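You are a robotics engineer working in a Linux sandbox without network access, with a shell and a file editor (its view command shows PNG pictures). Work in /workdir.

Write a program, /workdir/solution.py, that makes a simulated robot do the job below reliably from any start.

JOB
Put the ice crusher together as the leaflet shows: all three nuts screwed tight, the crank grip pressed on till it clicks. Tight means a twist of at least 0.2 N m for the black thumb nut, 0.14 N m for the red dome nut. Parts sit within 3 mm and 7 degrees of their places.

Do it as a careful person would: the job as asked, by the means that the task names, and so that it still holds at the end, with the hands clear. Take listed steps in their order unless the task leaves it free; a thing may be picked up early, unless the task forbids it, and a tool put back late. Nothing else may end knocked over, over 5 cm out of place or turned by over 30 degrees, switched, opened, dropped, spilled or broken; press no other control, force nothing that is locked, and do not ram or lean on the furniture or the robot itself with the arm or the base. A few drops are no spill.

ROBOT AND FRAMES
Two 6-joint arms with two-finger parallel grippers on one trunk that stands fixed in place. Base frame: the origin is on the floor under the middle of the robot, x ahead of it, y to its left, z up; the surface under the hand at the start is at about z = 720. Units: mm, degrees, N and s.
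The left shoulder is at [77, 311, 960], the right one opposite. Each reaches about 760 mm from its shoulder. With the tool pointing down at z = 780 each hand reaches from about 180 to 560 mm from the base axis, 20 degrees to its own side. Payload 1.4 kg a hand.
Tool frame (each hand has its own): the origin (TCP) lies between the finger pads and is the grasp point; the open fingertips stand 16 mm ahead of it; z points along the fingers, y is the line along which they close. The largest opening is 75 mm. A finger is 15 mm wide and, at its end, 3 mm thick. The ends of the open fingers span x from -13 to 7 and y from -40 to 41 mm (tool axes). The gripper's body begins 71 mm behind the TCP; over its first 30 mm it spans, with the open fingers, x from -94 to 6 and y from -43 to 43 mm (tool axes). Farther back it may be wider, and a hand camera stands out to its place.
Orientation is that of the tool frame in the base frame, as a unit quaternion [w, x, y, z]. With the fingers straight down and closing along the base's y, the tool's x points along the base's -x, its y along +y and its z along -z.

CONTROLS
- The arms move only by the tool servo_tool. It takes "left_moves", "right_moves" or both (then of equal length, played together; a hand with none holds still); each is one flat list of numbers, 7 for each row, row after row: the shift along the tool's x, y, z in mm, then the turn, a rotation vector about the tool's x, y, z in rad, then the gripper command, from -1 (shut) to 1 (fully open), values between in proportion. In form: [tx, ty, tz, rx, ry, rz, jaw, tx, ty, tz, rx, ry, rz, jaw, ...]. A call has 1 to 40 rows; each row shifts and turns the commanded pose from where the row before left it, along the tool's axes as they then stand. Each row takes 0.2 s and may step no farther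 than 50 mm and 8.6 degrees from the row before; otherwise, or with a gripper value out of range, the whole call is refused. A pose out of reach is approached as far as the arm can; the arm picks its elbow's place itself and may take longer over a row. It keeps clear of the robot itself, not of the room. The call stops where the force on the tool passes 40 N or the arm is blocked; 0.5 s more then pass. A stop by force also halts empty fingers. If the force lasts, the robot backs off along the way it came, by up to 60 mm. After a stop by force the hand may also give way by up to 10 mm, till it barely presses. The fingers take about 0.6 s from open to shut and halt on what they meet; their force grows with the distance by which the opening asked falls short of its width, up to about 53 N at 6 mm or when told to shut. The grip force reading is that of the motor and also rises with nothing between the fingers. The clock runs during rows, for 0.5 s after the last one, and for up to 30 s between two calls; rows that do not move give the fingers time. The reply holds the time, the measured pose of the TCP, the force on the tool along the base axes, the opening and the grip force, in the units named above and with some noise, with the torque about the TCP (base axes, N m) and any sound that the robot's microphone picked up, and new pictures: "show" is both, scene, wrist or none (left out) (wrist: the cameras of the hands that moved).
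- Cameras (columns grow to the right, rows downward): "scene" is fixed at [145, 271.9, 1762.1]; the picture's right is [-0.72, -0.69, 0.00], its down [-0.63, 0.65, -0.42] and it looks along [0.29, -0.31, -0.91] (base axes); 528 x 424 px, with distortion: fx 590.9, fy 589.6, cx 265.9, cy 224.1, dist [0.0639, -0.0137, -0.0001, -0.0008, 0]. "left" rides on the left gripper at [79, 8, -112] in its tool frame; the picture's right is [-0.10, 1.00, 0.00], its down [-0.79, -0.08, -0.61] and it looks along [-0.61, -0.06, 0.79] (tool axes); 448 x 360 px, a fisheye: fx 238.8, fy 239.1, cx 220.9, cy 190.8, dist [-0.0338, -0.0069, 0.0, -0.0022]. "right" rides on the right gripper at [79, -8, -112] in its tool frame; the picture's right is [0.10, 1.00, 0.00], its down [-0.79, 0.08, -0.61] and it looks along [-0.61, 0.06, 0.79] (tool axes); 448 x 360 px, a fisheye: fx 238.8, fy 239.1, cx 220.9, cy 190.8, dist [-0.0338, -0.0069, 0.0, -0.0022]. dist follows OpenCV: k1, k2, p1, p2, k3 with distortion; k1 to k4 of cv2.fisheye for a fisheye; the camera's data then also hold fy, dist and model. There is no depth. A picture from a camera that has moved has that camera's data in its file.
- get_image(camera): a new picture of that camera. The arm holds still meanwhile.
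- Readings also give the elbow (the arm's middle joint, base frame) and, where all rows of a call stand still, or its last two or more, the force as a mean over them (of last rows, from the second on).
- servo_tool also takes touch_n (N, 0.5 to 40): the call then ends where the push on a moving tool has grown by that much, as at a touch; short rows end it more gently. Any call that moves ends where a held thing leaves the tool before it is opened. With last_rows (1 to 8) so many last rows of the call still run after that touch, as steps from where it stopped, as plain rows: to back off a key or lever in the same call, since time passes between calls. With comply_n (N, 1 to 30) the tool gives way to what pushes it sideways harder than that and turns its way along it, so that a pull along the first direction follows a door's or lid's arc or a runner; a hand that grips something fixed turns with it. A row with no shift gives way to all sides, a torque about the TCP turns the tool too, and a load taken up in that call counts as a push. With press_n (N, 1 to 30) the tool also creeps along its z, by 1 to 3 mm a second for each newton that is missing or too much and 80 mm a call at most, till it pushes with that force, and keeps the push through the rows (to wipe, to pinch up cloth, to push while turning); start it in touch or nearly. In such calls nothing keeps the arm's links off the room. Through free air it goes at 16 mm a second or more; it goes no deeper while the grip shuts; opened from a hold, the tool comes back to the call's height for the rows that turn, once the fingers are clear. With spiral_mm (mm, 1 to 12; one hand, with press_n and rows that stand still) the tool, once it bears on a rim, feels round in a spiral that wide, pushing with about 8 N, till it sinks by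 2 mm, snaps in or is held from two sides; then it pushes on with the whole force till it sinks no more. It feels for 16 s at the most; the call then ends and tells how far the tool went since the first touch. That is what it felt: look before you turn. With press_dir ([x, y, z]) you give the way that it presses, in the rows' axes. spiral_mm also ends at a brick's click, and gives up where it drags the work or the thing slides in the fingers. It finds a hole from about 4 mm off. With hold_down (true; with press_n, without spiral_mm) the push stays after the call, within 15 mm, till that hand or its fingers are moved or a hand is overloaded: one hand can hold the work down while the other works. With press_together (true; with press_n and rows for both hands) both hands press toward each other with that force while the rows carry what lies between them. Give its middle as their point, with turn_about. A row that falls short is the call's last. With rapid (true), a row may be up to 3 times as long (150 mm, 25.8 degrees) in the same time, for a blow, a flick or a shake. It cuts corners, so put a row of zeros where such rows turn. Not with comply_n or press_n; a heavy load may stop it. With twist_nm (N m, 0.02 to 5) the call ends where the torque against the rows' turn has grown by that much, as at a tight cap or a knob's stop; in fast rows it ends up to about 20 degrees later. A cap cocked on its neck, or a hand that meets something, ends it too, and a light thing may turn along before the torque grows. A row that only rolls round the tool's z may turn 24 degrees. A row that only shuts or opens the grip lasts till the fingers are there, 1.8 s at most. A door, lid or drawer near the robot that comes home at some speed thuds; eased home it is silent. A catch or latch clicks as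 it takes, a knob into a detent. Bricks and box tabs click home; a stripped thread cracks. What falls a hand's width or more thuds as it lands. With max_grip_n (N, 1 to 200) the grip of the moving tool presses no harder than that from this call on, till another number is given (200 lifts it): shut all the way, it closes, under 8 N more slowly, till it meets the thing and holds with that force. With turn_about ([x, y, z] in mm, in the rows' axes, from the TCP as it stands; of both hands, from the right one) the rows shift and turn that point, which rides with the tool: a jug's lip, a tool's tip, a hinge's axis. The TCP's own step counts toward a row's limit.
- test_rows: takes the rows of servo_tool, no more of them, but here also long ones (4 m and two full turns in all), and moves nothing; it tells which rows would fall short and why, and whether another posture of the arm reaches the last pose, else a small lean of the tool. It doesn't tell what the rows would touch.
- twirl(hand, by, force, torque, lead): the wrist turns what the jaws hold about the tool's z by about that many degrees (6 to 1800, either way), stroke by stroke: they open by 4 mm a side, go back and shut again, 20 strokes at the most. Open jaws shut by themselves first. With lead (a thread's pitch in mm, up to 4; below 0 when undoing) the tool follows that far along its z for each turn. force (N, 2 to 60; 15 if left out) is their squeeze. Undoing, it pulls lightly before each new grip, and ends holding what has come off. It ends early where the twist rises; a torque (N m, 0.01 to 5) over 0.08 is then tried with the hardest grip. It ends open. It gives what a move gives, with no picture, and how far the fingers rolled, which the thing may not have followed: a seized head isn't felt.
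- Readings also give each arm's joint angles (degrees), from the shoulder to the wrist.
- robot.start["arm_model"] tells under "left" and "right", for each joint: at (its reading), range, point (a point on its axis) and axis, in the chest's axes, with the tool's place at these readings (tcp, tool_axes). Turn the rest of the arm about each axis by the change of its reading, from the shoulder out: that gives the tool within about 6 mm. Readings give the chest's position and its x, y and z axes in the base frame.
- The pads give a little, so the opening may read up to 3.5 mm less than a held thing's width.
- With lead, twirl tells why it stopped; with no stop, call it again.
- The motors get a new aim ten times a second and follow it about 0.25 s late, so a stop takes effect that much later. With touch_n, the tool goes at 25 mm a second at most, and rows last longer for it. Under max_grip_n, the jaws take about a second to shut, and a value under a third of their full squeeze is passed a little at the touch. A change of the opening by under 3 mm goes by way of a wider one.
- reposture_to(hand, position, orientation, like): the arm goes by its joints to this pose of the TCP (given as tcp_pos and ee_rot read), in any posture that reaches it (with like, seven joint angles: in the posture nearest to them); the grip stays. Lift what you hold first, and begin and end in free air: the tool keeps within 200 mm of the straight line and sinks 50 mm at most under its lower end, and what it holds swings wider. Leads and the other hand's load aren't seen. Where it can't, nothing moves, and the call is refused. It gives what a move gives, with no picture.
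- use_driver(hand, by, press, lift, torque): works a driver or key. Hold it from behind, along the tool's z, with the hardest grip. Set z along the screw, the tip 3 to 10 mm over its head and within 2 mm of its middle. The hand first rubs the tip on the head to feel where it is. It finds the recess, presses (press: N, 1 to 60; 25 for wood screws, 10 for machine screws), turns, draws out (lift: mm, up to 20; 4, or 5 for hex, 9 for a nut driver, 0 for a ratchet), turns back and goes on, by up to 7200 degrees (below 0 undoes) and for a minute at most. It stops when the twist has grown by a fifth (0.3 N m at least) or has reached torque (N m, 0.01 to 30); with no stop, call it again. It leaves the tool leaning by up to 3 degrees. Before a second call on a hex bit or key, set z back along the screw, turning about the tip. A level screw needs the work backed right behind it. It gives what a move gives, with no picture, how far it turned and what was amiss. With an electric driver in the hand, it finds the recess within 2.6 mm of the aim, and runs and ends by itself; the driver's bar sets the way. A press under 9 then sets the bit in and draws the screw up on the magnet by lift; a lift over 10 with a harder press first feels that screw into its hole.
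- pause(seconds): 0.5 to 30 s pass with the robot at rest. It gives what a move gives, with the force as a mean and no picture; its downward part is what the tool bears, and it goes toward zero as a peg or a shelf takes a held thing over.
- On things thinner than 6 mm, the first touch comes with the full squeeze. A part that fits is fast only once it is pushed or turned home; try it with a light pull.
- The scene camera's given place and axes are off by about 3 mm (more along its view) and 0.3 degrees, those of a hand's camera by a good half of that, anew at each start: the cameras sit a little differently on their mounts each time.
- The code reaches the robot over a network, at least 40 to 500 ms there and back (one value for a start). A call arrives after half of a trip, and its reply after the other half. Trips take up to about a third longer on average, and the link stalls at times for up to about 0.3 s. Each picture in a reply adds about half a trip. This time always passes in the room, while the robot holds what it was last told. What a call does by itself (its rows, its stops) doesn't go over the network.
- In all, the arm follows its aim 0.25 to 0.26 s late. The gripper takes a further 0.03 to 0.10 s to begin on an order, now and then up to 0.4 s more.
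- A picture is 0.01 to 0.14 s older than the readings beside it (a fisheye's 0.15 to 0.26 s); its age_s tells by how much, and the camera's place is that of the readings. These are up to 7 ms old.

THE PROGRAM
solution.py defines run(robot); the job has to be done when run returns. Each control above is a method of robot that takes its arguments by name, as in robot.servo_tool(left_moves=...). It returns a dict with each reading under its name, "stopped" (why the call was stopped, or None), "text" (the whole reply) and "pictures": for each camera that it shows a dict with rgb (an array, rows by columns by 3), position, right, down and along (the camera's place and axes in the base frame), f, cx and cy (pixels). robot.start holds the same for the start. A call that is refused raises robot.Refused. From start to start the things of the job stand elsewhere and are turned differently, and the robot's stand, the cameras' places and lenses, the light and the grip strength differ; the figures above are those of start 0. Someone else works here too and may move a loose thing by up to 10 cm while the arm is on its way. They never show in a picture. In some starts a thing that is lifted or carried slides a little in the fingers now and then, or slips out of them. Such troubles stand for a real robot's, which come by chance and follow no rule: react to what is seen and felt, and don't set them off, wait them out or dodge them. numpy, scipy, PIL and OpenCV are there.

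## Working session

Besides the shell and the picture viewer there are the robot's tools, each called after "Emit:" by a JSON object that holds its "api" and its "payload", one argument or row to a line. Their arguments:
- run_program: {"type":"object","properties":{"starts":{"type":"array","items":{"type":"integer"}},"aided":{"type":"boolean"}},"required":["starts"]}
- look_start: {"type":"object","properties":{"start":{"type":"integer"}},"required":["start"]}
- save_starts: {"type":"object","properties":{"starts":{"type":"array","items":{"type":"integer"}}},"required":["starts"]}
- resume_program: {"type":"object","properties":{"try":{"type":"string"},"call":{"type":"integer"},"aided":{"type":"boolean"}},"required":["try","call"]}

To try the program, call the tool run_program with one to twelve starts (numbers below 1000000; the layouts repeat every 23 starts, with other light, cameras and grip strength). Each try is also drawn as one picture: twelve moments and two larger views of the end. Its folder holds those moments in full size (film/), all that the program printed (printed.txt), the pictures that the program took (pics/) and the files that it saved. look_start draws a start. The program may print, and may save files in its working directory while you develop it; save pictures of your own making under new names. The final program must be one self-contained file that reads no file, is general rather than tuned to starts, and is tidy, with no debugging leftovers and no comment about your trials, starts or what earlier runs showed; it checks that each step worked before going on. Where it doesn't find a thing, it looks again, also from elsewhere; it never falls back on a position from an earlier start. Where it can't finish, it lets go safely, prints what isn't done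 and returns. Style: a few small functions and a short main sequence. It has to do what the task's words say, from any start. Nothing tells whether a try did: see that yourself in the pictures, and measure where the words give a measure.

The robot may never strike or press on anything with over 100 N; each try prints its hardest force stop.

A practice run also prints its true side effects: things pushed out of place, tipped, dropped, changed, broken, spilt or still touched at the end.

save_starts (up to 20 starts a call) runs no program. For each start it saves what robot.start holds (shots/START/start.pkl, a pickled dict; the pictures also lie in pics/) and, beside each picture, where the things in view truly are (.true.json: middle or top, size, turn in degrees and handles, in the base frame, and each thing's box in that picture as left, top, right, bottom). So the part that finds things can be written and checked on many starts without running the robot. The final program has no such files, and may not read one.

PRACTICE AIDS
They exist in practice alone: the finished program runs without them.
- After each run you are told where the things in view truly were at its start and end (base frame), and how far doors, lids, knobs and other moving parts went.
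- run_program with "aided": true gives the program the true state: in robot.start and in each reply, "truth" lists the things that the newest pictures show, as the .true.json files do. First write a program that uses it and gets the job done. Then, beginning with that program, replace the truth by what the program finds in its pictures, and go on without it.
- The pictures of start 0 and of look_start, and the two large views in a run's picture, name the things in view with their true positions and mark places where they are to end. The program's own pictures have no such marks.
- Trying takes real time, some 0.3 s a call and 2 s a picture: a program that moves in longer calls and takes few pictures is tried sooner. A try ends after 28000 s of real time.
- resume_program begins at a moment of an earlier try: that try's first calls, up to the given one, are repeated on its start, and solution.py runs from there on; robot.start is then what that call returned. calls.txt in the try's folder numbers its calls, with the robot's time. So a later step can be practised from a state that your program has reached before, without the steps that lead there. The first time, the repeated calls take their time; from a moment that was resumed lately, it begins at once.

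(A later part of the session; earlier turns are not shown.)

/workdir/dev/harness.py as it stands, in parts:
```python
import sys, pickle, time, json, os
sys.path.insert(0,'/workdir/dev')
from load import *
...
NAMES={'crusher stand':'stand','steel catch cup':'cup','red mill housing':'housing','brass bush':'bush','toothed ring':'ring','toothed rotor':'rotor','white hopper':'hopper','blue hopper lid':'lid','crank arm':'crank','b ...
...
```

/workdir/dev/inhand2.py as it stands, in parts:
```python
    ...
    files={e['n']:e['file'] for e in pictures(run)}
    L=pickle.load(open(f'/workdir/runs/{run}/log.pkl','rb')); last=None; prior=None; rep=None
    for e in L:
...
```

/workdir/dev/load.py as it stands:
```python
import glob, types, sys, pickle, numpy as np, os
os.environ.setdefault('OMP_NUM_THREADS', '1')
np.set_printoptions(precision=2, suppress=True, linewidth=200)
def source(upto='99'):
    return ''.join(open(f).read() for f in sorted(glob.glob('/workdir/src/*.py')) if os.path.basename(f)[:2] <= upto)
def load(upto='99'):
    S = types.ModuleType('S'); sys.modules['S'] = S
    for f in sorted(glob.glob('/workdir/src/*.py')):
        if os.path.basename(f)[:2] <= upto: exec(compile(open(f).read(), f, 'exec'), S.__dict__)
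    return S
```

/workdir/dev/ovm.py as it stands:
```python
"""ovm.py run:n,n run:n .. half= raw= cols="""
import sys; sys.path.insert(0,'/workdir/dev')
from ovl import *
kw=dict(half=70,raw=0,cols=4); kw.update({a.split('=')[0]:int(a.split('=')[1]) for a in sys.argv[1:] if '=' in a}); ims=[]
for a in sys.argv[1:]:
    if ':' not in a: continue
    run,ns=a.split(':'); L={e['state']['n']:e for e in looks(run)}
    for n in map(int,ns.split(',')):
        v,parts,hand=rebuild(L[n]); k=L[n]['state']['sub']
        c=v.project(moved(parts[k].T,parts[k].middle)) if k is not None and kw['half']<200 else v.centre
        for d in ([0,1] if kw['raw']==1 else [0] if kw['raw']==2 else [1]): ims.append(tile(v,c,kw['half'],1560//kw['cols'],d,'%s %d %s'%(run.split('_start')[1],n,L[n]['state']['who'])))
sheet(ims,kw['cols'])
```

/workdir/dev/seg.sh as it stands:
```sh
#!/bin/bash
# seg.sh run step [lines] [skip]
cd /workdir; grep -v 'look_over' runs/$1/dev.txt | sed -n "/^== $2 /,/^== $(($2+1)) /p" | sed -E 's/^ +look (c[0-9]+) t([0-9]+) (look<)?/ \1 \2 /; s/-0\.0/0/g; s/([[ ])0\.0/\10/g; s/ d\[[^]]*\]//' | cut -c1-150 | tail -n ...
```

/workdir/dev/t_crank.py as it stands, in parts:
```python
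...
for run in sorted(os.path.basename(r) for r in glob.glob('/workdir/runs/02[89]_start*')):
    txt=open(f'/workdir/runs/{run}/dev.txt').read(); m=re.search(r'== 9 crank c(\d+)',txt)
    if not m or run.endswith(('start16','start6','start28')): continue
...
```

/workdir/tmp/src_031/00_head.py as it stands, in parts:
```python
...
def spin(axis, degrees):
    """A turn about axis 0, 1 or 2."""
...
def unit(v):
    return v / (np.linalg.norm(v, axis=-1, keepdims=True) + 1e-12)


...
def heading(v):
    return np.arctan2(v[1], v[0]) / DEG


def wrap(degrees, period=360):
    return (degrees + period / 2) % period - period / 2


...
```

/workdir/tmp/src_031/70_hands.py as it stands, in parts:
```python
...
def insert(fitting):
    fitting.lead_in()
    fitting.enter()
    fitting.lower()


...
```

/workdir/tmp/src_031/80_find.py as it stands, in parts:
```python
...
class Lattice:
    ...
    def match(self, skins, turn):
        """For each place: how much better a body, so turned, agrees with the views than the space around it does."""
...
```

```bash
cd /workdir; cat src/40_arm.py
```

```text
# ---------------------------------------------------------------- the arms

LOWEST, HIGHEST = np.array([-130, -80, 28, -82, -80, -110.]), np.array([130, 112, 168, 83, 80, 110.])
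JERK = np.array([.25, .3, .45, .3, .3, .3])          # the least that a stuck joint moves when it breaks loose
STIFF = np.array([1.4, 1.4, 1.4, .175, .175, .175])  # N m for each degree by which a joint trails its command
FOREARM, ELBOW_BEND = np.hypot(60, 245), np.arctan2(60, 245)


def forward(q):
    """The tool's pose in the shoulder's frame."""
    return (spin(2, q[0]) @ shift(20) @ spin(1, q[1]) @ shift(z=264) @ spin(1, q[2]) @ shift(-60, 0, 245)
            @ spin(1, q[3]) @ shift(z=74) @ spin(0, -q[4]) @ spin(2, q[5]) @ shift(44, 0, 166.35))


def backward(T):
    """The joint angles for a pose in the shoulder's frame; the elbow is straight if it is too far."""
    wrist = moved(T, np.array([-44, 0, -166.35]))
    M = spin(2, -heading(wrist)) @ T
    lean = np.arctan2(M[0, 2], M[2, 2]) % (2 * np.pi)
    r, z = np.hypot(*wrist[:2]) - 20 - 74 * np.sin(lean), wrist[2] - 74 * np.cos(lean)
    bend = np.arccos(np.clip((r * r + z * z - 264 ** 2 - FOREARM ** 2) / (2 * 264 * FOREARM), -1, 1))
    upper = np.arctan2(r, z) - np.arctan2(FOREARM * np.sin(bend), 264 + FOREARM * np.cos(bend))
    return np.array([heading(wrist) * DEG, upper, bend + ELBOW_BEND, lean - upper - bend - ELBOW_BEND,
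                     np.arcsin(np.clip(M[1, 2], -1, 1)), np.arctan2(M[1, 0], M[1, 1])]) / DEG


def leeway(q):
    """How far the joints are from their limits."""
    return min((q - LOWEST).min(), (HIGHEST - q).min())


def levers(q):
    """How the tool's position changes with each joint (mm a degree)."""
    return (np.array([forward(q + d)[:3, 3] for d in .1 * np.eye(6)]) - forward(q)[:3, 3]).T / .1


def strain(q):
    """How far each joint's command must lead for the hand to lift with 1 N."""
    return levers(q)[2] / (1000 * DEG) / STIFF


def aimed(yaw, pitch):
    """A tool that points down, with its fingers swung ahead by the pitch, toward the heading yaw."""
    return spin(2, yaw) @ spin(1, 180 - pitch)


class Kinematics:
    """Links an arm's readings to its true pose, and learns their errors from the pictures (a Kalman filter).

    The errors: offsets of the joints, of the shoulder and of the tool, and a rest that fades as the arm moves on.
    """
    REST = np.array([1.5, 1.5, 1.5, .3, .3, .3])

    def __init__(self, sign):
        self.shoulder, self.error = shift(60, 300 * sign, 960), np.zeros(24)
        self.last = np.array([0, 35, 90, 45, 0, 0.])
        self.spread = np.diag(np.r_[1, 1, 1, 3, 2.5, 1.5, [12] * 3, [.7] * 3, [1.5] * 3, [.5] * 3, self.REST] ** 2)
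        self.learn(self.last, self.shoulder @ forward(self.last), firmness(7, 7, 7, 99, 99, 99))

    def pose_at(self, q, error=None):
        e = self.error if error is None else error
        return self.shoulder @ from_twist(e[6:12]) @ forward(q + e[:6]) @ from_twist(e[12:18] + e[18:])

    def joints_for(self, T):
        return backward(self.ends[0] @ T @ self.ends[1]) - self.error[:6]

    def slopes(self, q):
        back = inv(self.pose_at(q))
        return np.array([to_twist(back @ self.pose_at(q, self.error + d)) for d in .01 * np.eye(24)]).T / .01

    def expect(self, q):
        """The true pose to expect at these joints, and how firmly."""
        keep = np.r_[np.ones(18), np.full(6, np.exp(-np.linalg.norm(q - self.last) / 30 - .1))]
        self.error, self.last = self.error * keep, q
        self.spread = self.spread * np.outer(keep, keep) + np.diag((1 - keep ** 2) * np.tile(self.REST, 4) ** 2)
        J = self.slopes(q)
        return self.pose_at(q), np.linalg.inv(J @ self.spread @ J.T)

    def learn(self, q, T, gained):
        """Takes in the best guess of the true pose at these joints, and the information that a picture added."""
        J = self.slopes(q)
        cross = self.spread @ J.T
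        for _ in range(2):
            self.error = self.error + cross @ np.linalg.solve(J @ cross, to_twist(inv(self.pose_at(q)) @ T))
        self.spread = self.spread - cross @ np.linalg.solve(np.eye(6) + gained @ J @ cross, gained) @ cross.T
        self.ends = inv(self.shoulder @ from_twist(self.error[6:12])), inv(from_twist(self.error[12:18] + self.error[18:]))


class Arm:
    """One arm with its gripper and camera; its moves make up for the joints' friction."""

    def __init__(self, robot, side):
        self.robot, self.side, self.sign = robot, side, 1 if side == 'left' else -1
        self.model, self.jaw, self.load, self.clicked = Kinematics(self.sign), 1, None, False
        self.hand, self.hulls = Body('hand'), hand_body(self.sign)
        self.palm = Body('palm', [box('hand', (-94, 8), (-70, 70), (-100, -63))], parent=self.hand, gap=30)
        self.fingers = [Body('finger', finger(s), parent=self.hand, gap=30) for s in SIDES]
        self.friction, self.sag = np.array([.3, 1.15, .78, .75, .63, .45]), np.zeros(6)
        self.read(robot.start)
        mount = inv(self.model.shoulder @ forward(self.q)) @ camera_pose(robot.start['pictures'][side])
        self.camera = Body('camera', local=mount, parent=self.hand, info=firmness(2.5, 2.5, 2.5, .01, .01, .01))
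        self.command = self.q

    def read(self, reply):
        """Takes in a reply's readings; the tool's position makes the rounded joint angles finer."""
        j, mirror = reply[self.side + '_joint angles'], -self.sign
        q = np.array([mirror * j[0], j[1], j[3], j[4], mirror * (90 - j[5]), mirror * j[6]])
        J, gap = levers(q), reply[self.side + '_tcp_pos'] - (self.model.shoulder @ forward(q))[:3, 3]
        self.q = q + J.T @ np.linalg.solve(J @ J.T + 8 * np.eye(3), gap)
        self.reply, self.width, self.twist = reply, reply[self.side + '_width'], reply[self.side + '_moment'][2]
        self.clicked |= any(sound in reply['text'].partition('heard')[2] for sound in ('snap', 'click'))
        self.hand.put(self.model.pose_at(self.q))
        for s, body in zip(SIDES, self.fingers):
            body.local = shift(y=s * self.width / 2)

    def rows(self, commands):
        """The rows that take the commanded pose through these joint angles."""
        rows, here = [], forward(self.command)
        for there in map(forward, commands):
            step = to_twist(inv(here) @ there)
            count = int(max(np.linalg.norm(step[:3]) / 49, np.linalg.norm(step[3:]) / 8.5)) + 1
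            for k in range(count):
                back = from_twist(step * -k / count)[:3, :3]
                rows.append([*back @ step[:3] / count, *step[3:] * DEG / count, self.jaw])
            here = there
        return np.array(rows)

    def send(self, commands, **options):
        """Plays joint commands; tells whether they ran to their end."""
        rows = self.rows(commands)
        for k in range(0, len(rows), 40):
            self.read(self.robot.servo_tool(**{self.side + '_moves': rows[k:k + 40].ravel().tolist()}, **options))
            if self.reply['stopped'] or 'out of reach' in self.reply['text']:
                self.command = self.q
                if self.load and 'left the tool' in self.reply['text']:
                    raise Setback(f'the {self.load.name} has slipped out')
                return False
        self.command = commands[-1]
        return True

    def neutral(self, q):
        """The command that holds the joints at q with friction to spare on both sides."""
        return q + self.sag + (KINDS[self.load.name].weight * strain(q) if self.load else 0)

    def follow(self, path, rest=2, free=True, **options):
        """Moves through joint angles, one row each, with the command ahead of each joint by its friction."""
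        commands, way, at, start = [], np.zeros(6), self.q, self.q
        for q in path:
            moves = abs(q - at) > .08
            way, at = np.where(moves, np.sign(q - at), way), np.where(moves, q, at)
            commands.append(self.neutral(at) + way * self.friction)
        done = self.send(commands + commands[-1:] * rest, **options)
        if done and free:
            short = np.clip(at - self.q, -.8, .8) * (way != 0)
            short = np.where(abs(self.q - start) > .15, short, way * np.maximum(abs(short) - JERK, 0))
            self.sag = np.clip(.95 * self.sag + .25 * short, -.7, .7)
            self.friction = np.clip(self.friction + .2 * way * short, .15, 1.8)
        return done

    def line(self, T, pace):
        """Joint angles along the straight way to a pose, so many mm a row."""
        here = self.hand.T
        step = to_twist(inv(here) @ T)
        count = int(max(np.linalg.norm(step[:3]) / pace, np.linalg.norm(step[3:]) / 7)) + 1
        return [self.model.joints_for(here @ from_twist(step * k / count)) for k in range(1, count + 1)]

    def go(self, T, pace=12, within=np.inf, **options):
        """Moves straight to a pose, and corrects till the tool is within so many mm of it."""
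        done = self.follow(self.line(T, pace), **options)
        for _ in range(3):
            if done and np.linalg.norm((inv(T) @ self.hand.T)[:3, 3]) > within:
                goal = self.model.joints_for(T)
                done = self.follow([np.where(abs(goal - self.q) > .6 * JERK, goal, self.q)])
        return done

    def slopes(self, points):
        """How points of the hand move with each joint (mm a degree)."""
        own, here = moved(inv(self.hand.T), points), self.model.pose_at(self.q)
        return np.stack([moved(self.model.pose_at(self.q + d) - here, own) for d in .1 * np.eye(6)], -1) / .1

    def nudge(self, points, by):
        """Shifts points of the hand sideways by the wrist alone, which spares them the jerks of the big joints."""
        joints, step = [3, 4, 5][:len(points) + 1], np.zeros(6)
        J = self.slopes(points)[:, :2].reshape(-1, 6)
        step[joints] = np.linalg.lstsq(J[:, joints], by[:, :2].ravel(), rcond=None)[0].clip(-3, 3)
        step *= abs(step) > .11
        run_up = -.5 * np.sign(step) * (abs(step) < JERK)
        self.follow(self.q + np.vstack([run_up] * 3 * int(run_up.any()) + [np.linspace(run_up, step, 5)[1:]]))

    def shoulder_step(self, up):
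        return np.array([0, up / levers(self.q)[2, 1], 0, 0, 0, 0])

    def hoist(self, up):
        """Lifts the hand by the shoulder alone."""
        self.follow(self.q + np.linspace(0, 1, 4)[1:, None] * self.shoulder_step(up), free=False)

    def pushing(self, push):
        """The command with which the hand pushes straight down on what it touches."""
        return self.neutral(self.q) - push * strain(self.q) + [0, self.friction[1] * (push > 0), 0, 0, 0, 0]

    def lean(self, drop, push):
        """Sinks by the shoulder alone by so many mm and then pushes down; friction holds the other joints."""
        start, slack = self.neutral(self.q), .7 * self.friction + [0, np.inf, 0, 0, 0, 0]
        goal = start + self.shoulder_step(-drop) + np.clip(self.pushing(push) - start, -slack, slack)
        self.send([*np.linspace(start, goal, 4)[1:], *[goal] * 4])

    def bear(self, push):
        goal = self.pushing(push)
        self.send([*np.linspace(self.command, goal, 5)[1:], goal, goal])

    def rub(self, start, end, sways):
        """Creeps from one command to another while the three joints of the wrist sway by these angles."""
        waves = np.sin(np.outer(np.arange(1, 13), [0, 0, 0, 2, 3, 2]) * np.pi / 12)
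        self.send(np.linspace(start, end, 12) + waves * [0, 0, 0, *sways])

    def haul(self, poses):
        """Drags something heavy through poses that lie 2 mm apart; the command gains whatever the arm lags."""
        for _ in range(16):
            k = np.argmin([np.linalg.norm((T - self.hand.T)[:3, 3]) for T in poses])
            if k >= len(poses) - 2 or np.linalg.norm(self.reply[self.side + '_contact_force']) > 24:
                break
            goal = self.command + self.model.joints_for(poses[min(k + 7, len(poses) - 1)]) - self.q
            self.send([*np.linspace(self.command, goal, 4)[1:], goal])
        self.send(np.linspace(self.command, self.neutral(self.q), 6)[1:])

    def anchor(self):
        """Gives the command afresh, since a stop or many rows leave it a little unknown."""
        command = self.neutral(self.q)
        T = self.model.shoulder @ forward(command)
        turn = np.roll(Rotation.from_matrix(T[:3, :3]).as_quat(), 1)
        with contextlib.suppress(self.robot.Refused):
            self.read(self.robot.reposture_to(hand=self.side, position=T[:3, 3].tolist(), orientation=turn.tolist()))
            self.command = command

    def set_jaw(self, width):
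        """The fingers go to this opening during the next move."""
        self.jaw = float(np.clip(width / 37.5 - 1, -1, 1))

    def open_to(self, width, force=200):
        self.set_jaw(width)
        self.send([self.command], max_grip_n=force)
```

```bash
cd /workdir; bash dev/seg.sh 031_start14 9 50 | tail -36 | cut -c1-100; echo; bash dev/seg.sh 031_start22 9 100 | grep -v glance | cut -c1-100; cat tmp/s1.txt tmp/s2.txt
```

```text
   scan c394 [-1.1 3.0] rise -8.6 h -6.3 T z945 tilt 3 ph -2 rot 26
   sunk c395 [-0.7 3.3] rise -9.6 h -7.4 T z944 tilt 3 ph -2 rot 26
   -> True (0, 0)
 c400 924 hover l crank sup 0.27 err[2.2 -4.4 1.3] tilt 4/4 yaw -2 st 0.52[1.2 -4.8]
   land c403 [-3.0 0.5] rise 0.6 h inf T z944 tilt 4 ph -4 rot 26
   scan c404 [-2.4 0.7] rise 0.7 h 0.1 T z944 tilt 4 ph -4 rot 26
   scan c405 [-0.3 -1.3] rise 0.8 h 0.1 T z944 tilt 5 ph -4 rot 26
   scan c406 [2.0 1.2] rise 0.8 h 0 T z944 tilt 5 ph -4 rot 26
   scan c407 [2.7 -1.0] rise 1.1 h 0.2 T z944 tilt 6 ph -4 rot 26
   scan c408 [6.6 3.1] rise 1.7 h 0.7 T z944 tilt 6 ph -4 rot 26
   -> False (3, 0)
   swing to 80 T z945 tilt 4 ph -4 rot 26
 c413 955 hover l crank sup 0.27 err[1.7 -5.2 1.4] tilt 4/4 yaw -2 st 0.52[1.2 -5.7]
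   land c419 [-5.3 0.5] rise 0 h inf T z944 tilt 4 ph -4 rot 26
   scan c420 [-4.3 1.2] rise 0.2 h 0.1 T z944 tilt 4 ph -4 rot 26
   scan c421 [-1.9 -1.8] rise 0.5 h 0.4 T z944 tilt 5 ph -5 rot 26
   scan c422 [0.3 -0.5] rise 0.8 h 0.6 T z944 tilt 5 ph -5 rot 26
   scan c423 [1.9 1.0] rise 0.5 h 0.3 T z944 tilt 6 ph -5 rot 26
   scan c424 [4.5 2.8] rise 1.0 h 0.6 T z944 tilt 6 ph -5 rot 26
   scan c425 [4.7 2.2] rise 1.1 h 0.6 T z944 tilt 7 ph -5 rot 26
   scan c426 [8.0 5.5] rise 1.4 h 0.9 T z944 tilt 7 ph -5 rot 26
   -> False (5.5, 0)
   swing to 87 T z946 tilt 4 ph 3 rot 26
 c432 1001 hover l crank sup 0.24 err[2.5 -5.6 1.7] tilt 4/4 yaw -2 st 0.51[1.5 -6.0]
   land c438 [-2.6 1.5] rise 0.5 h inf T z944 tilt 4 ph 2 rot 26
   scan c439 [-2.0 2.6] rise 0.3 h -0.2 T z944 tilt 4 ph 2 rot 26
   scan c440 [0 -0.5] rise 0.6 h 0 T z944 tilt 5 ph 2 rot 26
   scan c441 [1.8 1.3] rise 0.7 h 0 T z944 tilt 5 ph 2 rot 26
   scan c442 [3.5 1.8] rise 1.0 h 0.2 T z944 tilt 6 ph 2 rot 26
   -> False (3, 1.5)
   swing to 132 T z944 tilt 5 ph -12 rot 26
 c447 1037 hover l crank sup 0.29 err[2.0 -3.9 0.9] tilt 5/4 yaw -2 st 0.51[1.4 -4.9]
   land c449 [-2.5 -1.0] rise -0.2 h inf T z944 tilt 4 ph -13 rot 26
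   scan c450 [-1.9 0.8] rise -0.7 h -0.5 T z944 tilt 4 ph -11 rot 25
   scan c451 [-0.7 1.2] rise -0.8 h -0.6 T z944 tilt 4 ph -11 rot 25
   scan c452 [3.3 2.3] rise -0.7 h -0.6 T z943 tilt 5 ph -10 rot 25

== 9 crank c341 t764 cpu 206
 c344 770 read_hexagon<g l lid sup 0.52 err[2.4 -1.9 -0.3] tilt 0/0 st 0.59[1.5 -1.6]
 c349 783 read_hexagon<g r lid sup 0.49 err[2.5 0.1 -0.2] tilt 0/0 st 0.51[1.4 -1.0]
  hexagon c349 t783 err 3
 take crank c349 t783 right pitch 42 at [581.9 -116.5 727.6] q [ 15.  64.  64.  26.  18. -19.]
  width 22.4
 c364 808 approach r crank sup 0.32 err[-1.9 -3.7 3.3] tilt 7/1 yaw 5 st 0.42[0.7 -0.3]
  q [ 31.  33.  69.  43.  20. -23.]
   swing to 69 T z972 tilt 4 ph -2 rot 7
 c369 816 hover r crank sup 0.35 err[-3.1 -1.0 3.1] tilt 4/4 yaw 4 st 0.46[0.7 0.3]
   land c371 [-0.5 0.2] rise -5.6 h inf T z948 tilt 5 ph -1 rot 7
   sunk c372 [0.5 -0.1] rise -9.0 h inf T z945 tilt 5 ph -1 rot 7
   -> True (0, 0)
 c378 830 hover r crank sup 0.33 err[-3.3 -1.2 2.8] tilt 4/3 yaw 4 st 0.45[0.2 0.7]
   land c383 [-2.2 -0.3] rise 0.3 h inf T z945 tilt 5 ph -1 rot 7
   scan c384 [-0.6 -0.8] rise -0.2 h -0.5 T z944 tilt 5 ph -1 rot 7
   scan c385 [1.0 -1.9] rise -0.3 h -0.7 T z944 tilt 4 ph -1 rot 7
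   scan c386 [2.5 -2.3] rise -0.3 h -0.7 T z944 tilt 4 ph -1 rot 7
   scan c387 [5.5 -4.4] rise -0.2 h -0.8 T z945 tilt 4 ph -2 rot 7
   -> False (3, 0)
   swing to 70 T z944 tilt 5 ph 0 rot 7
 c394 864 hover r crank sup 0.24 err[-3.9 -0.7 3.2] tilt 5/4 yaw 3 st 0.46[0.9 0.7]
   land c397 [-4.2 -0.4] rise 0.4 h inf T z944 tilt 6 ph 0 rot 7
   scan c398 [-2.6 -1.1] rise -0.6 h -1.1 T z943 tilt 6 ph 0 rot 7
   scan c399 [-2.2 -1.0] rise -0.7 h -1.1 T z943 tilt 6 ph 0 rot 7
   scan c400 [-0.4 -1.5] rise -0.6 h -1.1 T z943 tilt 6 ph 0 rot 7
   scan c401 [3.8 -3.0] rise -0.5 h -1.2 T z944 tilt 5 ph -1 rot 7
   scan c402 [5.0 -3.1] rise -0.4 h -1.1 T z944 tilt 5 ph 0 rot 7
   scan c403 [7.6 -4.9] rise -0.1 h -0.9 T z944 tilt 5 ph -1 rot 7
   -> False (5.5, 0)
   swing to 76 T z944 tilt 5 ph 6 rot 7
 c409 898 hover r crank sup 0.37 err[-1.9 -1.8 2.1] tilt 5/1 yaw 3 st 0.45[0.9 0]
   land c415 [-1.0 1.3] rise 0.1 h inf T z944 tilt 6 ph 7 rot 7
   scan c416 [-0.5 0.4] rise -0.4 h -0.6 T z943 tilt 6 ph 7 rot 7
   scan c417 [1.4 -0.6] rise -0.5 h -0.7 T z943 tilt 6 ph 6 rot 7
   scan c418 [3.6 -1.1] rise -0.3 h -0.6 T z943 tilt 5 ph 7 rot 7
   -> False (3, 1.5)
   swing to 63 T z946 tilt 2 ph -7 rot 7
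 c425 930 hover r crank sup 0.33 err[-2.8 -0.5 2.4] tilt 2/4 yaw 3 st 0.40[0.9 0.8]
   land c428 [-2.9 -2.3] rise -0.3 h inf T z945 tilt 2 ph -7 rot 7
   scan c429 [-1.8 -1.8] rise -0.8 h -0.5 T z945 tilt 2 ph -7 rot 7
   scan c430 [1.7 -4.3] rise -0.7 h -0.6 T z945 tilt 2 ph -7 rot 7
   scan c431 [3.2 -3.0] rise -0.6 h -0.6 T z946 tilt 2 ph -7 rot 7
   scan c432 [7.0 -5.3] rise -0.1 h -0.3 T z946 tilt 1 ph -7 rot 7
   -> False (3, -1.5)
   swing to 70 T z946 tilt 2 ph 0 rot 7
 c437 956 hover r crank sup 0.29 err[-1.7 -1.3 2.7] tilt 2/3 yaw 3 st 0.41[1.1 0.5]
   land c442 [-3.4 -0.3] rise -9.6 h inf T z935 tilt 4 ph 0 rot 7
   sunk c443 [-2.1 -0.6] rise -10.1 h inf T z935 tilt 4 ph 0 rot 7
   -> True (3, 0)
   swing to 69 T z934 tilt 6 ph 0 rot 7
   lowered 0.8 T z934 tilt 5 ph 0 rot 7
   swing to 90 T z934 tilt 6 ph 1 rot 26
 c449 980 check_seat<release r crank sup 0.24 err[1.9 0.3 -0.8] tilt 6/4 yaw 1 st 0.33[1.5 0.2]
== 10 dome c449 t980 cpu 221
```

```bash
cd /workdir; cat dev/crk.py | head -30; cat > dev/crk3.py <<'E'
import sys,pickle,re; sys.path.insert(0,'/workdir/dev')
from harness import *
for run in sys.argv[1:]:
    L={e['n']:e for e in pickle.load(open(f'/workdir/runs/{run}/log.pkl','rb'))}; on=False; print('#',run); s=''
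    for l in open(f'/workdir/runs/{run}/dev.txt'):
        if l.startswith('=='): on=' crank ' in l
        if not on: continue
        if l.startswith(' take'): side=l.split()[4]; print(' '.join(l.split()[4:7]))
        m=re.match(r' +(land|scan|sunk) c(\d+) \[(\S+) (\S+)\] rise (\S+) h (\S+)',l)
        if m:
            rep=L[int(m[2])]['rep']; T={NAMES.get(t['name']):t for t in rep['truth']}
            if 'crank' not in T or 'rotor' not in T: s+=' ?'; continue
            c,r=T['crank'],T['rotor']; hub=np.array(c['centre'][:2])-29.5*spin(2,c['yaw'])[:2,0]-r['centre'][:2]
            q=rep[side+'_ee_rot']; R=Rotation.from_quat(np.roll(q,-1)).as_matrix(); j1=rep[side+'_joint angles'][0]*(1 if side=='right' else -1)
            way=unit(unit(-R[:2,0])+spin(2,j1)[:2,0]); a=hub@way; b=hub@[-way[1],way[0]]
            if m[1]=='land': s='  ph%d hx%d:'%(wrap(c['yaw']-r['yaw'],60),wrap(heading(way)-r['yaw'],60))
            s+=' (%.0f %.0f z%d t%d)'%(a,b,c['centre'][2]-900,c['tilt'])
        if '->' in l: print(s.replace('-0 ','0 '),l.split()[1][0]); s=''
E
python3 dev/crk3.py 031_start{0,1,4,5,8,14,15,16,17,22} | cut -c1-190; cat tmp/s1.txt tmp/s2.txt
```

```text
import sys,pickle,re; sys.path.insert(0,'/workdir/dev')
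from harness import *
for run in sys.argv[1:]:
    log=pickle.load(open(f'runs/{run}/log.pkl','rb')); txt=open(f'runs/{run}/dev.txt').read()
    c0=int(re.search(r'== 9 crank c(\d+)',txt).group(1)); out=[]
    for i,e in enumerate(log):
        if e['n']>c0 and e['call']=='get_image' and 'state' in e and e['state']['who'].startswith('look<hover') and not log[i-4:i] == [] :
            T={NAMES.get(t['name']):t for t in e['rep'].get('truth') or []}
            if 'crank' in T and 'rotor' in T:
                c,r=T['crank'],T['rotor']; d=spin(2,-c['yaw'])[:3,:3]@(np.array(c['centre'])-r['centre'])
                P={p[0]:p[1] for p in e['state']['parts']}; m=spin(2,-heading(P['crank'][:2,0]))[:3,:3]@(P['crank']-P['rotor'])[:3,3]
                out.append('c%d rot %d d %d off[%.1f %.1f] est[%.1f %.1f]'%(e['n'],r['yaw'],wrap(c['yaw']-r['yaw'],60),d[0]-29.5,d[1],m[0],m[1]))
    print(run,' | '.join(out[1:22:2]))
# 031_start0
right pitch 30
  ph-8 hx-23: (3 -1 z52 t2) (3 0 z47 t1) T
  ph-5 hx-22: (1 0 z47 t2) (1 0 z47 t2) (3 -1 z47 t2) (3 0 z47 t2) (5 -1 z47 t3) (6 -1 z48 t3) (6 -1 z49 t4) F
  ph-2 hx-21: (-2 0 z46 t1) (-2 0 z46 t1) (-1 0 z46 t2) (0 0 z46 t2) (1 0 z38 t1) (1 0 z36 t1) T
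right pitch 52
# 031_start1
right pitch 30
  ph-1 hx19: (3 1 z52 t1) (4 0 z46 t1) T
  ph-1 hx18: (1 0 z46 t1) (0 1 z39 t1) (1 0 z36 t1) T
# 031_start4
left pitch 30
  ph11 hx-18: (0 -1 z51 t3) (-1 2 z47 t2) (-1 2 z45 t2) T
  ph11 hx-18: (-2 1 z44 t3) (-3 1 z44 t3) (-2 1 z44 t3) (-1 2 z44 t4) (-1 2 z44 t4) (2 2 z44 t4) F
  ph9 hx-21: (-6 0 z45 t3) (-6 0 z44 t3) (-6 0 z44 t3) (-3 1 z45 t3) (-1 0 z44 t3) (0 1 z44 t4) (1 2 z44 t4) (2 2 z43 t5) F
  ph6 hx-28: (-3 -1 z44 t3) (-2 0 z44 t3) (-2 0 z44 t3) (-1 1 z42 t4) (-1 1 z36 t3) T
# 031_start5
right pitch 30
left pitch 30
  ph-1 hx22: (-1 0 z53 t3) (-3 3 z46 t2) (-1 3 z45 t2) T
  ph0 hx23: (-4 0 z45 t2) (-3 0 z44 t3) (-2 0 z44 t3) (-1 2 z36 t2) (-1 1 z35 t2) T
# 031_start8
left pitch 52
  ph4 hx-4: (-5 0 z47 t4) (-3 1 z44 t4) T
  ph4 hx-4: (-5 1 z44 t4) (-4 1 z44 t4) (-3 0 z44 t5) (-1 1 z36 t4) (-1 1 z34 t4) T
# 031_start14
left pitch 42
  ph-3 hx-14: (1 1 z51 t4) (0 4 z45 t3) (0 4 z44 t3) T
  ph-4 hx-14: (-2 0 z44 t4) (-1 0 z44 t4) (1 -1 z44 t5) (3 1 z44 t5) (3 1 z44 t6) (5 4 z44 t6) F
  ph-4 hx-14: (-4 0 z44 t4) (-3 0 z44 t4) (-1 -3 z44 t5) (0 -1 z44 t5) (2 1 z44 t6) (4 3 z44 t6) (4 3 z44 t7) (5 3 z44 t7) F
  ph2 hx-11: (-1 0 z44 t4) (0 0 z44 t4) (2 -2 z44 t5) (3 1 z44 t5) (4 0 z44 t6) F
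  ph-13 hx4: (-2 -2 z44 t4) (-2 0 z44 t4) (-2 0 z44 t4) (1 2 z43 t5) (0 1 z43 t5) F
  ph0 hx-12: (-2 -1 z44 t3) (-1 -3 z44 t4) (-1 -3 z44 t4) (1 -1 z45 t4) (1 -1 z45 t5) (1 -1 z45 t5) (2 -1 z44 t5) F
  ph13 hx-6: (-4 0 z44 t3) (-4 0 z44 t4) (-2 0 z44 t4) (-1 1 z43 t4) (0 2 z43 t4) (1 3 z43 t5) (0 3 z43 t5) (2 4 z43 t5) F
  ph-17 hx4: (-2 1 z44 t4) (-3 1 z44 t5) (-1 1 z43 t5) (0 2 z43 t6) (1 2 z43 t6) F
  ph21 hx-3: (-3 -1 z44 t4) (-3 -1 z44 t4) (-2 0 z44 t4) (0 2 z44 t5) F
  ph-21 hx4: (-4 -1 z44 t4) (-4 0 z43 t4) (-2 0 z43 t5) (-1 1 z43 t5) (1 2 z43 t6) F
  ph29 hx0: (-5 -1 z44 t4) (-4 0 z44 t4) (-2 0 z44 t5) (-1 1 z44 t5) (-1 1 z43 t6) (0 2 z43 t6) (1 3 z43 t6) (1 3 z43 t6) F
right pitch 30
  ph-6 hx21: (1 2 z47 t4) (1 2 z46 t4) T
  ph-5 hx21: (0 0 z46 t5) (1 3 z46 t5) (0 2 z46 t5) (0 0 z39 t4) (0 0 z37 t4) T
# 031_start15
left pitch 52
  ph2 hx28: (-6 0 z52 t3) (-6 1 z45 t3) (-3 0 z45 t3) T
  ph0 hx28: (-6 0 z44 t3) (-5 0 z44 t4) (-3 0 z44 t4) (-2 0 z35 t3) (-1 1 z35 t4) T
# 031_start16
right pitch 52
right pitch 52
left pitch 30
  ph5 hx-13: (3 -1 z48 t2) (4 -1 z47 t2) T
  ph4 hx-14: (0 0 z47 t2) (0 -1 z47 t2) (0 0 z47 t2) (2 0 z37 t1) (1 -1 z37 t1) T
# 031_start17
right pitch 15
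  ph6 hx17: (1 1 z51 t1) (1 1 z46 t1) T
  ph6 hx17: (-1 1 z46 t1) (0 1 z47 t2) (0 0 z46 t2) (1 0 z47 t2) (1 0 z40 t1) (1 0 z37 t1) T
# 031_start22
right pitch 42
  ph-1 hx-29: (5 1 z48 t5) (6 1 z45 t5) T
  ph-1 hx-29: (3 1 z45 t5) (5 0 z44 t5) (6 0 z44 t4) (6 0 z44 t4) (9 -1 z45 t4) F
  ph0 hx-29: (1 0 z44 t6) (3 0 z43 t6) (4 -1 z43 t6) (3 -1 z43 t6) (7 -2 z44 t5) (8 -2 z44 t5) (9 -3 z44 t5) F
  ph7 hx-26: (4 2 z44 t6) (5 0 z43 t6) (6 0 z43 t6) (7 -1 z43 t5) F
  ph-7 hx27: (1 0 z45 t2) (3 0 z45 t2) (5 -3 z45 t2) (6 0 z46 t2) (8 -3 z46 t1) F
  ph0 hx-29: (1 1 z35 t4) (2 1 z35 t4) T
start3 | dome T0/90 flat 4/0.48 lean 0/0.00 ly 6/0.57 | crank T0/4 flat 80/0.66 lean 73/0.61 ly 0/0.00
start0 | bush T0/80 flat -16/0.14 lean -12/0.18 ly -4/0.25 | nut T0/0 flat 42/0.71 lean 0/0.00 ly 24/0.60 | crank T14/17 flat 0/0.00 lean 115/0.77 ly 0/0.00
```

```bash
cd /workdir; for k in 22 14 1; do bash dev/seg.sh 031_start$k 11 60 | cut -c1-110 | grep -v glance; done; cat tmp/s1.txt tmp/s2.txt; uptime
```

```text
== 11 grip c639 t1436 cpu 239
 take grip c639 t1436 left pitch 30 at [273.4 124.7 729.1] q [-35.  13. 153. -13. -12.  21.]
  width 21.3
 c651 1463 approach l grip sup 0.47 err[-0.9 0.4 1.7] tilt 4/5 st 0.49[1.4 -1.4]
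  q [-25.  28.  69.  52.  -8.   1.]
 c657 1471 hover l grip sup 0.57 err[-1.1 -0.6 1.5] tilt 4/4 st 0.47[1.6 -1.7]
   land c661 [0.2 -0.6] rise 1.7 h inf
   scan c662 [0.5 -0.3] rise 1.5 h -0.2
   scan c663 [1.6 -0.2] rise 1.6 h -0.1
   scan c664 [4.1 0.4] rise 1.4 h -0.3
   -> False (0.5, 0)
 c668 1496 hover l grip sup 0.50 err[-1.6 -1.1 2.1] tilt 2/2 st 0.47[0.3 -2.0]
   land c673 [-2.9 -0.6] rise 1.5 h -0.2
   scan c674 [-2.3 -0.3] rise 1.5 h -0.2
   scan c675 [-1.5 0.1] rise 1.6 h -0.1
   scan c676 [0.9 1.4] rise 1.2 h -0.5
   scan c677 [2.4 0.6] rise 1.5 h -0.2
   scan c678 [5.2 1.4] rise 1.3 h -0.5
   -> False (3.0, 0)
 c685 1534 hover l grip sup 0.57 err[-1.1 -0.9 1.5] tilt 2/2 st 0.47[0.4 -2.0]
   land c688 [-2.1 1.0] rise -1.2 h -3.0
  ! lean c689 heard: snap
   sunk c689 [-2.3 1.4] rise -9.5 h -11.2
   -> True (0.5, 1.5)
   lower c691 [2.2 1.8] rise -10.1 h -11.9
   lowered 2.3
   bear 0 [-3.4 0.5 -2.5] F [-3.5, 0.8, -1.3]
 c694 1552 press l grip sup 0.56 err[0.8 -1.4 1.1] tilt 2/3 st 0.44[0.5 -1.5]
 c698 1560 check_seat<release l grip sup 0.58 err[1.5 -0.3 -0.7] tilt 2/2 st 0.53[0.5 -0.8]
The ice crusher is put together.
== 11 grip c815 t1890 cpu 290
 take grip c815 t1890 right pitch 52 at [544.8 -109.5 729.0] q [ 11.  57.  77.  27.  51. -70.]
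  width 21.0
 c830 1920 approach r grip sup 0.64 err[2.8 -5.8 0] tilt 7/7 st 0.47[0.8 -5.3]
  q [44. 28. 78. 21. -1. -3.]
 c833 1924 hover r grip sup 0.59 err[2.6 -4.7 -0.4] tilt 7/7 st 0.41[0.1 -4.4]
   land c839 [-0.9 -1.1] rise -0.8 h inf
   scan c840 [-0.6 -1.1] rise -1.3 h -0.5
   scan c841 [2.4 -2.5] rise -1.5 h -0.7
   scan c842 [4.4 -3.2] rise -2.0 h -1.1
   -> False (0.5, 0)
 c846 1954 hover r grip sup 0.59 err[3.8 -5.9 -0.4] tilt 3/3 st 0.41[0 -5.6]
   land c850 [-2.0 0.5] rise -2.0 h -0.2
   scan c851 [-0.5 0] rise -2.9 h -1.1
   scan c852 [3.0 -1.4] rise -3.0 h -1.1
   scan c853 [4.6 -1.6] rise -3.1 h -1.2
   -> False (3.0, 0)
 c860 1983 hover r grip sup 0.61 err[3.3 -5.2 -0.7] tilt 3/2 st 0.42[0 -4.6]
   land c863 [-0.6 1.4] rise -3.3 h -0.1
   sunk c864 [5.1 -0.4] rise -5.6 h -2.2
   -> False (0.5, 1.5)
Stopped: CAP
== 11 grip c583 t1210 cpu 219
 take grip c583 t1210 left pitch 42 at [408.4 41.7 729.0] q [-42.  38. 117.  -4.  26. -34.]
  width 21.0
 c600 1244 approach l grip sup 0.64 err[1.9 -1.8 0.2] tilt 4/4 st 0.51[1.9 -1.7]
  q [-30.  25.  80.  36.  -3.  -3.]
 c603 1248 hover l grip sup 0.62 err[2.2 -1.4 0.7] tilt 4/4 st 0.49[1.6 -2.1]
   land c608 [-0.6 0.3] rise -1.5 h inf
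   scan c609 [-1.9 0.5] rise -9.5 h -7.7
  ! lean c610 heard: snap
   sunk c610 [-0.6 0.4] rise -11.8 h -10.0
   -> True (0.5, 0)
   lowered 0.4
   bear 0 [-0.2 -0.2 -0.2] F [1.4, -0.5, 1.4]
 c613 1267 press l grip sup 0.58 err[1.8 -2.4 0.9] tilt 3/2 st 0.50[1.3 -2.5]
 c616 1271 check_seat<release l grip sup 0.61 err[2.5 -1.9 0.1] tilt 2/3 st 0.55[1.5 -1.8]
The ice crusher is put together.
start3 | dome T0/90 flat 4/0.48 lean 0/0.00 ly 6/0.57 | crank T0/4 flat 80/0.66 lean 73/0.61 ly 0/0.00
start17 | dome T0/11 flat 9/0.57 lean 9/0.59 ly 2/0.33 | nut T0/0 flat 54/0.82 lean 0/0.00 ly 32/0.70
start0 | bush T0/80 flat -16/0.14 lean -12/0.18 ly -4/0.25 | nut T0/0 flat 42/0.71 lean 0/0.00 ly 24/0.60 | crank T14/17 flat 0/0.00 lean 115/0.77 ly 0/0.00
 06:22:33 up 11:40,  0 users,  load average: 1.86, 0.76, 1.15
```

```bash
cd /workdir; cat > dev/tru.py <<'E'
"""tru.py run name c0 c1: the truth of a part over calls"""
import sys,pickle; sys.path.insert(0,'/workdir/dev')
from harness import NAMES
run,name,a,b=sys.argv[1:5]; last=None; s=''
for e in pickle.load(open(f'/workdir/runs/{run}/log.pkl','rb')):
    if int(a)<=e['n']<=int(b):
        v=[(*map(int,t['centre']),'y%d'%t['yaw'],'t%d'%t['tilt']) for t in e['rep'].get('truth') or [] if NAMES.get(t['name'])==name]
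        if v and v!=last: s+=' c%d%s'%(e['n'],str(v).replace("'",'').replace(',','')[1:-1]); last=v
print(s)
E
python3 dev/tru.py 031_start22 crank 449 702;echo; python3 dev/tru.py 031_start14 crank 624 870; echo; python3 dev/tru.py 031_start1 crank 583 620; grep -E 'look c(694|698) ' runs/031_start22/dev.txt
```

```text
 c449(485 45 934 y86 t6) c471(486 46 934 y86 t6) c475(486 45 934 y86 t6) c476(487 45 934 y86 t6) c479(488 45 934 y86 t6) c481(487 45 934 y86 t6) c482(485 45 934 y86 t6) c492(486 45 934 y86 t6) c494(485 45 934 y85 t6) c503(484 45 934 y85 t6) c504(485 45 934 y85 t6) c509(484 45 934 y85 t6) c510(485 45 934 y85 t6) c511(485 45 934 y86 t5) c514(485 45 934 y86 t6) c515(484 45 934 y86 t5) c516(485 45 934 y86 t5) c522(484 45 934 y86 t5) c523(485 45 934 y86 t5) c528(484 45 934 y86 t5) c529(485 45 934 y86 t5) c534(484 45 934 y86 t5) c535(485 45 934 y86 t5) c541(484 45 934 y86 t5) c542(485 45 934 y86 t5) c543(485 45 934 y86 t6) c549(485 45 934 y86 t5) c553(484 45 934 y86 t5) c554(485 45 934 y86 t5) c560(484 46 934 y86 t6) c561(485 46 934 y86 t6) c567(484 46 934 y86 t6) c568(485 46 934 y86 t6) c573(484 46 934 y86 t6) c574(485 46 934 y86 t6) c575(484 46 934 y86 t5) c580(484 46 934 y86 t6) c583(484 46 934 y87 t6) c586(485 46 934 y87 t5) c587(484 46 934 y87 t6) c588(484 46 934 y87 t5) c596(483 46 934 y87 t5) c597(484 46 934 y87 t5) c603(484 46 934 y85 t4) c604(485 46 934 y86 t4) c605(484 46 934 y87 t4) c610(485 46 935 y84 t3) c611(486 46 935 y84 t3) c616(486 46 935 y83 t3) c624(487 46 935 y82 t2) c632(487 45 935 y83 t2) c633(486 45 935 y82 t2) c635(487 45 935 y82 t2) c663(488 45 935 y81 t2) c664(489 45 935 y80 t3) c665(489 45 935 y80 t2) c666(488 44 935 y80 t2) c674(489 45 935 y79 t2) c676(490 44 935 y78 t3) c677(491 44 935 y77 t2) c678(493 44 935 y76 t3) c679(491 44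 935 y73 t2) c680(491 44 935 y75 t2) c681(490 44 935 y76 t2) c688(491 44 935 y75 t2) c690(492 43 935 y72 t2) c691(492 44 935 y72 t2) c692(492 43 935 y72 t2) c695(486 45 935 y83 t2)

 c624(486 44 934 y82 t6) c637(486 44 934 y83 t6) c648(486 44 934 y82 t6) c651(485 44 934 y82 t6) c652(486 44 934 y82 t6) c670(485 44 934 y82 t6) c671(486 43 934 y82 t5) c678(487 43 934 y82 t6) c679(485 43 934 y82 t6) c680(486 43 934 y82 t5) c681(487 43 934 y82 t6) c688(486 43 934 y82 t6) c689(487 43 934 y82 t6) c695(486 43 934 y82 t6) c696(486 43 934 y82 t5) c697(487 43 934 y82 t5) c698(487 43 934 y82 t6) c701(486 43 934 y82 t5) c703(487 43 934 y82 t5) c710(486 43 934 y82 t5) c712(487 43 934 y82 t5) c713(487 43 934 y82 t6) c716(486 43 934 y82 t5) c718(487 43 934 y82 t5) c722(486 43 934 y82 t5) c724(487 43 934 y82 t5) c725(487 43 934 y82 t6) c731(486 43 934 y82 t6) c733(487 43 934 y82 t6) c740(486 43 934 y82 t6) c742(487 43 934 y82 t6) c748(485 43 934 y82 t5) c749(486 43 934 y82 t6) c750(487 43 934 y82 t6) c756(486 43 934 y82 t6) c758(487 43 934 y82 t6) c759(487 43 934 y82 t5) c766(486 43 934 y82 t5) c767(487 43 934 y82 t5) c774(486 43 934 y81 t5) c775(487 43 934 y81 t5) c776(487 43 934 y82 t5) c780(488 43 934 y81 t5) c781(487 43 934 y80 t4) c787(487 42 935 y79 t3) c788(488 42 935 y79 t3) c795(487 42 935 y79 t3) c796(488 42 935 y78 t2) c797(489 42 935 y78 t3) c803(489 42 935 y77 t2) c805(488 42 935 y79 t2) c809(488 42 935 y78 t2) c831(490 42 935 y75 t2) c840(490 42 935 y75 t3) c841(493 42 935 y74 t3) c842(494 42 935 y74 t4) c843(491 41 935 y73 t2) c851(493 42 935 y73 t3) c852(496 42 935 y72 t4) c853(497 42 935 y72 t5) c854(493 41 935 y70 t2) c855(492 41 935 y70 t2) c863(493 41 935 y70 t2) c864(499 41 934 y71 t5) c865(494 40 935 y68 t2)

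 c583(484 -7 935 y86 t2) c609(484 -6 935 y87 t2) c610(485 -6 935 y87 t3) c611(484 -6 935 y86 t3) c612(484 -6 935 y86 t2)
  look c694 t1552 look<press l grip sup 0.56 d[-1.0 0.5 -0.8 0.0 -0.0 0.0] err[0.8 -1.4 1.1] tilt 2/3 st 0.44[0.5 -1.5]
  look c698 t1560 check_seat<release l grip sup 0.58 d[-0.3 0.2 -0.5 -0.7 0.6 0.0] err[1.5 -0.3 -0.7] tilt 2/2 st 0.53[0.5 -0.8]
```

```bash
cd /workdir; bash dev/seg.sh 031_start16 9 50 | cut -c1-120 | grep -vE '^   (scan|land|sunk)'; bash dev/seg.sh 031_start5 9 32 | cut -c1-120| grep -vE '^   (scan|land|sunk)'; cat tmp/s1.txt tmp/s2.txt
```

```text
== 9 crank c307 t714 cpu 202
 c310 719 read_hexagon<g l lid sup 0.54 err[3.4 -2.5 -0.3] tilt 0/0 st 0.60[2.5 -2.4]
 c315 733 read_hexagon<g r lid sup 0.44 err[3.5 -0.5 0] tilt 0/0 st 0.49[2.5 -1.9]
  hexagon c315 t733 err -2
Setback: no hand can take the crank.
 c320 742 glance r stand sup 0.42 err[2.4 -1.2 -0.4] tilt 0/0
 search crank c320 t742
 detect crank True c331 t766 [586.5 -18.4 722.0] tilt 3 best 0.38
 c334 777 read_hexagon<g l lid sup 0.52 err[3.7 -2.0 -0.4] tilt 0/0 st 0.60[2.6 -1.9]
 c337 782 read_hexagon<g l lid sup 0.70 err[2.6 -2.3 0] tilt 0/0 st 0.64[2.0 -2.5]
  hexagon c337 t782 err 1
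 take crank c337 t782 right pitch 52 at [586.5 -18.4 722.0] q [ 20.  68.  64.  11.  40. -35.]
 c342 800 glance r crank sup 0.14 err[-2.5 -6.5 -2.0] tilt 27/3 yaw -4
 c344 803 glance r crank sup 0.12 err[2.7 -7.6 -4.8] tilt 27/4 yaw -2
 c348 809 glance r crank sup 0.49 err[-0.5 -9.0 1.9] tilt 15/7 yaw -1
  width 21.1
 set_down crank c348 t809 [329.8 40.6 748.9] pitch 52
 c351 820 set_down r crank sup 0.39 err[-2.1 -0.9 1.9] tilt 15/8 yaw -2
 c357 830 glance r crank sup 0.78 err[0.7 1.2 1.1] tilt 0/0 yaw -1
 take crank c357 t830 right pitch 52 at [333.3 47.0 729.0] q [ 54.  39. 135. -46.  -5.   6.]
 c360 834 glance r crank sup 0.71 err[1.7 2.2 0] tilt 0/0 yaw -1
 c362 837 glance r crank sup 0.51 err[-1.3 0.7 0] tilt 0/0 yaw -3
 c366 843 glance r crank sup 0.31 err[0.3 3.4 1.4] tilt 1/1 yaw 1
  width 22.1
 c369 850 approach r crank sup 0.27 err[0.1 -2.6 2.2] tilt 1/1 yaw 2 st 0.38[2.5 -0.4]
  q [ 30.  23.  89.  20.  25. -18.]
Setback: the crank does not go on.
 set_down crank c372 t855 [331.9 38.7 745.0] pitch 52
 c375 861 set_down r crank sup 0.17 err[2.6 3.1 5.7] tilt 2/0 yaw 2
 c380 870 glance r crank sup 0.72 err[-0.4 2.1 0.8] tilt 0/1 yaw -2
 c383 876 glance r stand sup 0.42 err[1.8 -0.5 -0.5] tilt 0/0
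 search crank c383 t876
 detect crank True c394 t898 [334.9 42.8 729.0] tilt 0 best 0.89
 c397 907 read_hexagon<g l lid sup 0.56 err[3.1 -2.6 -0.5] tilt 0/0 st 0.64[2.1 -2.3]
 c400 913 read_hexagon<g l lid sup 0.72 err[2.6 -0.6 0] tilt 0/0 st 0.65[1.8 -0.9]
  hexagon c400 t913 err -1
 take crank c400 t913 left pitch 30 at [334.9 42.8 729.0] q [-40.  33. 125.  -1. -16.  34.]
 c403 921 glance l crank sup 0.89 err[1.4 2.6 0] tilt 0/0 yaw -1
 c405 924 glance l crank sup 0.87 err[1.6 1.9 0] tilt 0/0 yaw -2
 c409 930 glance l crank sup 0.64 err[-0.4 5.6 1.2] tilt 1/0 yaw -7
  width 22.4
 c412 941 approach l crank sup 0.38 err[-2.1 2.7 1.2] tilt 1/1 yaw -6 st 0.66[1.9 -1.3]
  q [-32.  40.  51.  62. -14.  27.]
   swing to -95 T z979 tilt 3 ph 5 rot 146
 c417 948 hover l crank sup 0.32 err[-1.3 3.1 1.5] tilt 3/4 yaw -6 st 0.61[1.7 -1.4]
   -> True (0, 0)
 c426 962 hover l crank sup 0.38 err[-1.4 2.9 1.3] tilt 3/4 yaw -5 st 0.59[1.7 -1.1]
== 9 crank c378 t848 cpu 219
 c381 852 read_hexagon<g l lid sup 0.37 err[2.5 -4.4 -0.2] tilt 0/0 st 0.52[1.7 -3.8]
 c384 857 read_hexagon<g l lid sup 0.40 err[2.5 -4.2 -0.3] tilt 0/0 st 0.53[1.7 -3.8]
  hexagon c384 t857 err 2
 take crank c384 t857 right pitch 30 at [331.9 -25.5 729.6] q [ 55.  38. 110.  24. -32.  77.]
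 c389 871 glance r crank sup 0.76 err[-0.3 -2.5 0.8] tilt 0/1 yaw -1
 c391 874 glance r crank sup 0.72 err[-0.2 -1.5 0.3] tilt 0/1 yaw -1
Setback: the crank has slipped out.
 c403 898 glance l stand sup 0.44 err[2.2 -4.2 -0.4] tilt 0/0
 search crank c403 t898
 detect crank True c416 t929 [339.5 -21.8 729.5] tilt 1 best 0.91
 c419 938 read_hexagon<g l lid sup 0.38 err[2.7 -4.5 -0.2] tilt 0/0 st 0.52[2.0 -4.0]
 c424 950 read_hexagon<g r lid sup 0.60 err[2.2 -3.1 -0.2] tilt 0/0 st 0.59[1.5 -3.6]
  hexagon c424 t950 err 1
 take crank c424 t950 left pitch 30 at [339.5 -21.8 729.5] q [-56.  49.  90.  42.  31. -91.]
 c429 965 glance l crank sup 0.69 err[0.3 -4.4 2.2] tilt 0/1 yaw 1
 c432 969 glance l crank sup 0.55 err[0.9 -3.7 1.5] tilt 0/1 yaw 1
 c437 976 glance l crank sup 0.43 err[2.0 -3.4 0.8] tilt 0/1 yaw 0
  width 21.3
 c440 984 approach l crank sup 0.47 err[0.7 -4.4 0.4] tilt 2/1 yaw 1 st 0.51[0.8 -4.2]
  q [-32.  43.  46.  66. -11.  27.]
   swing to 125 T z970 tilt 4 ph -1 rot -114
 c446 994 hover l crank sup 0.28 err[1.6 -4.2 -0.5] tilt 3/4 yaw 1 st 0.49[1.4 -3.9]
   -> True (0, 0)
 c455 1009 hover l crank sup 0.29 err[2.5 -3.7 -0.5] tilt 4/4 yaw -0 st 0.49[1.7 -3.8]
start3 | dome T0/90 flat 4/0.48 lean 0/0.00 ly 6/0.57 | crank T0/4 flat 80/0.66 lean 73/0.61 ly 0/0.00
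start17 | dome T0/11 flat 9/0.57 lean 9/0.59 ly 2/0.33 | nut T0/0 flat 54/0.82 lean 0/0.00 ly 32/0.70
start0 | bush T0/80 flat -16/0.14 lean -12/0.18 ly -4/0.25 | nut T0/0 flat 42/0.71 lean 0/0.00 ly 24/0.60 | crank T14/17 flat 0/0.00 lean 115/0.77 ly 0/0.00
start5 | dome T0/0 flat 29/0.72 lean 0/0.00 ly 24/0.54 | nut T180/179 flat 44/0.72 lean 0/0.00 ly 12/0.42 | nut T0/0 flat 40/0.74 lean 0/0.00 ly 32/0.66 | ring T10/8 flat 0/0.00 lean 64/0.58 ly -23/0.21 | cup T12/12 flat 0/0.00 lean 23/0.50 ly -35/0.08
```

```bash
cd /workdir; python3 dev/ovm.py 031_start3:63,67,71 half=200 cols=3; python3 dev/tru.py 031_start3 lid 40 90;  python3 dev/tru.py 031_start3 dome 40 90; python3 - <<'E'
import pickle
for e in pickle.load(open('/workdir/runs/031_start3/log.pkl','rb')):
    if 63<=e['n']<=71: r=e['rep']; print(e['n'],e['call'],r['right_tcp_pos'],r['right_joint angles'],r['right_elbow'],r['right_width'],r['right_contact_force'],[l for l in r['text'].split('\n') if 'leant' in l])
E
```

```text
 c40(245 -387 741 y135 t0) c65(245 -388 741 y135 t0) c69(246 -382 741 y134 t0) c70(265 -387 784 y135 t1) c73(265 -387 789 y135 t0) c74(265 -387 789 y135 t1) c75(324 -321 768 y114 t2) c78(331 -317 748 y133 t11)
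 c40(178 -371 739 y116 t0) c69(178 -373 739 y116 t0) c70(179 -373 739 y111 t0)Traceback (most recent call last):
  File "<stdin>", line 3, in <module>
KeyError: 'right_tcp_pos'
```

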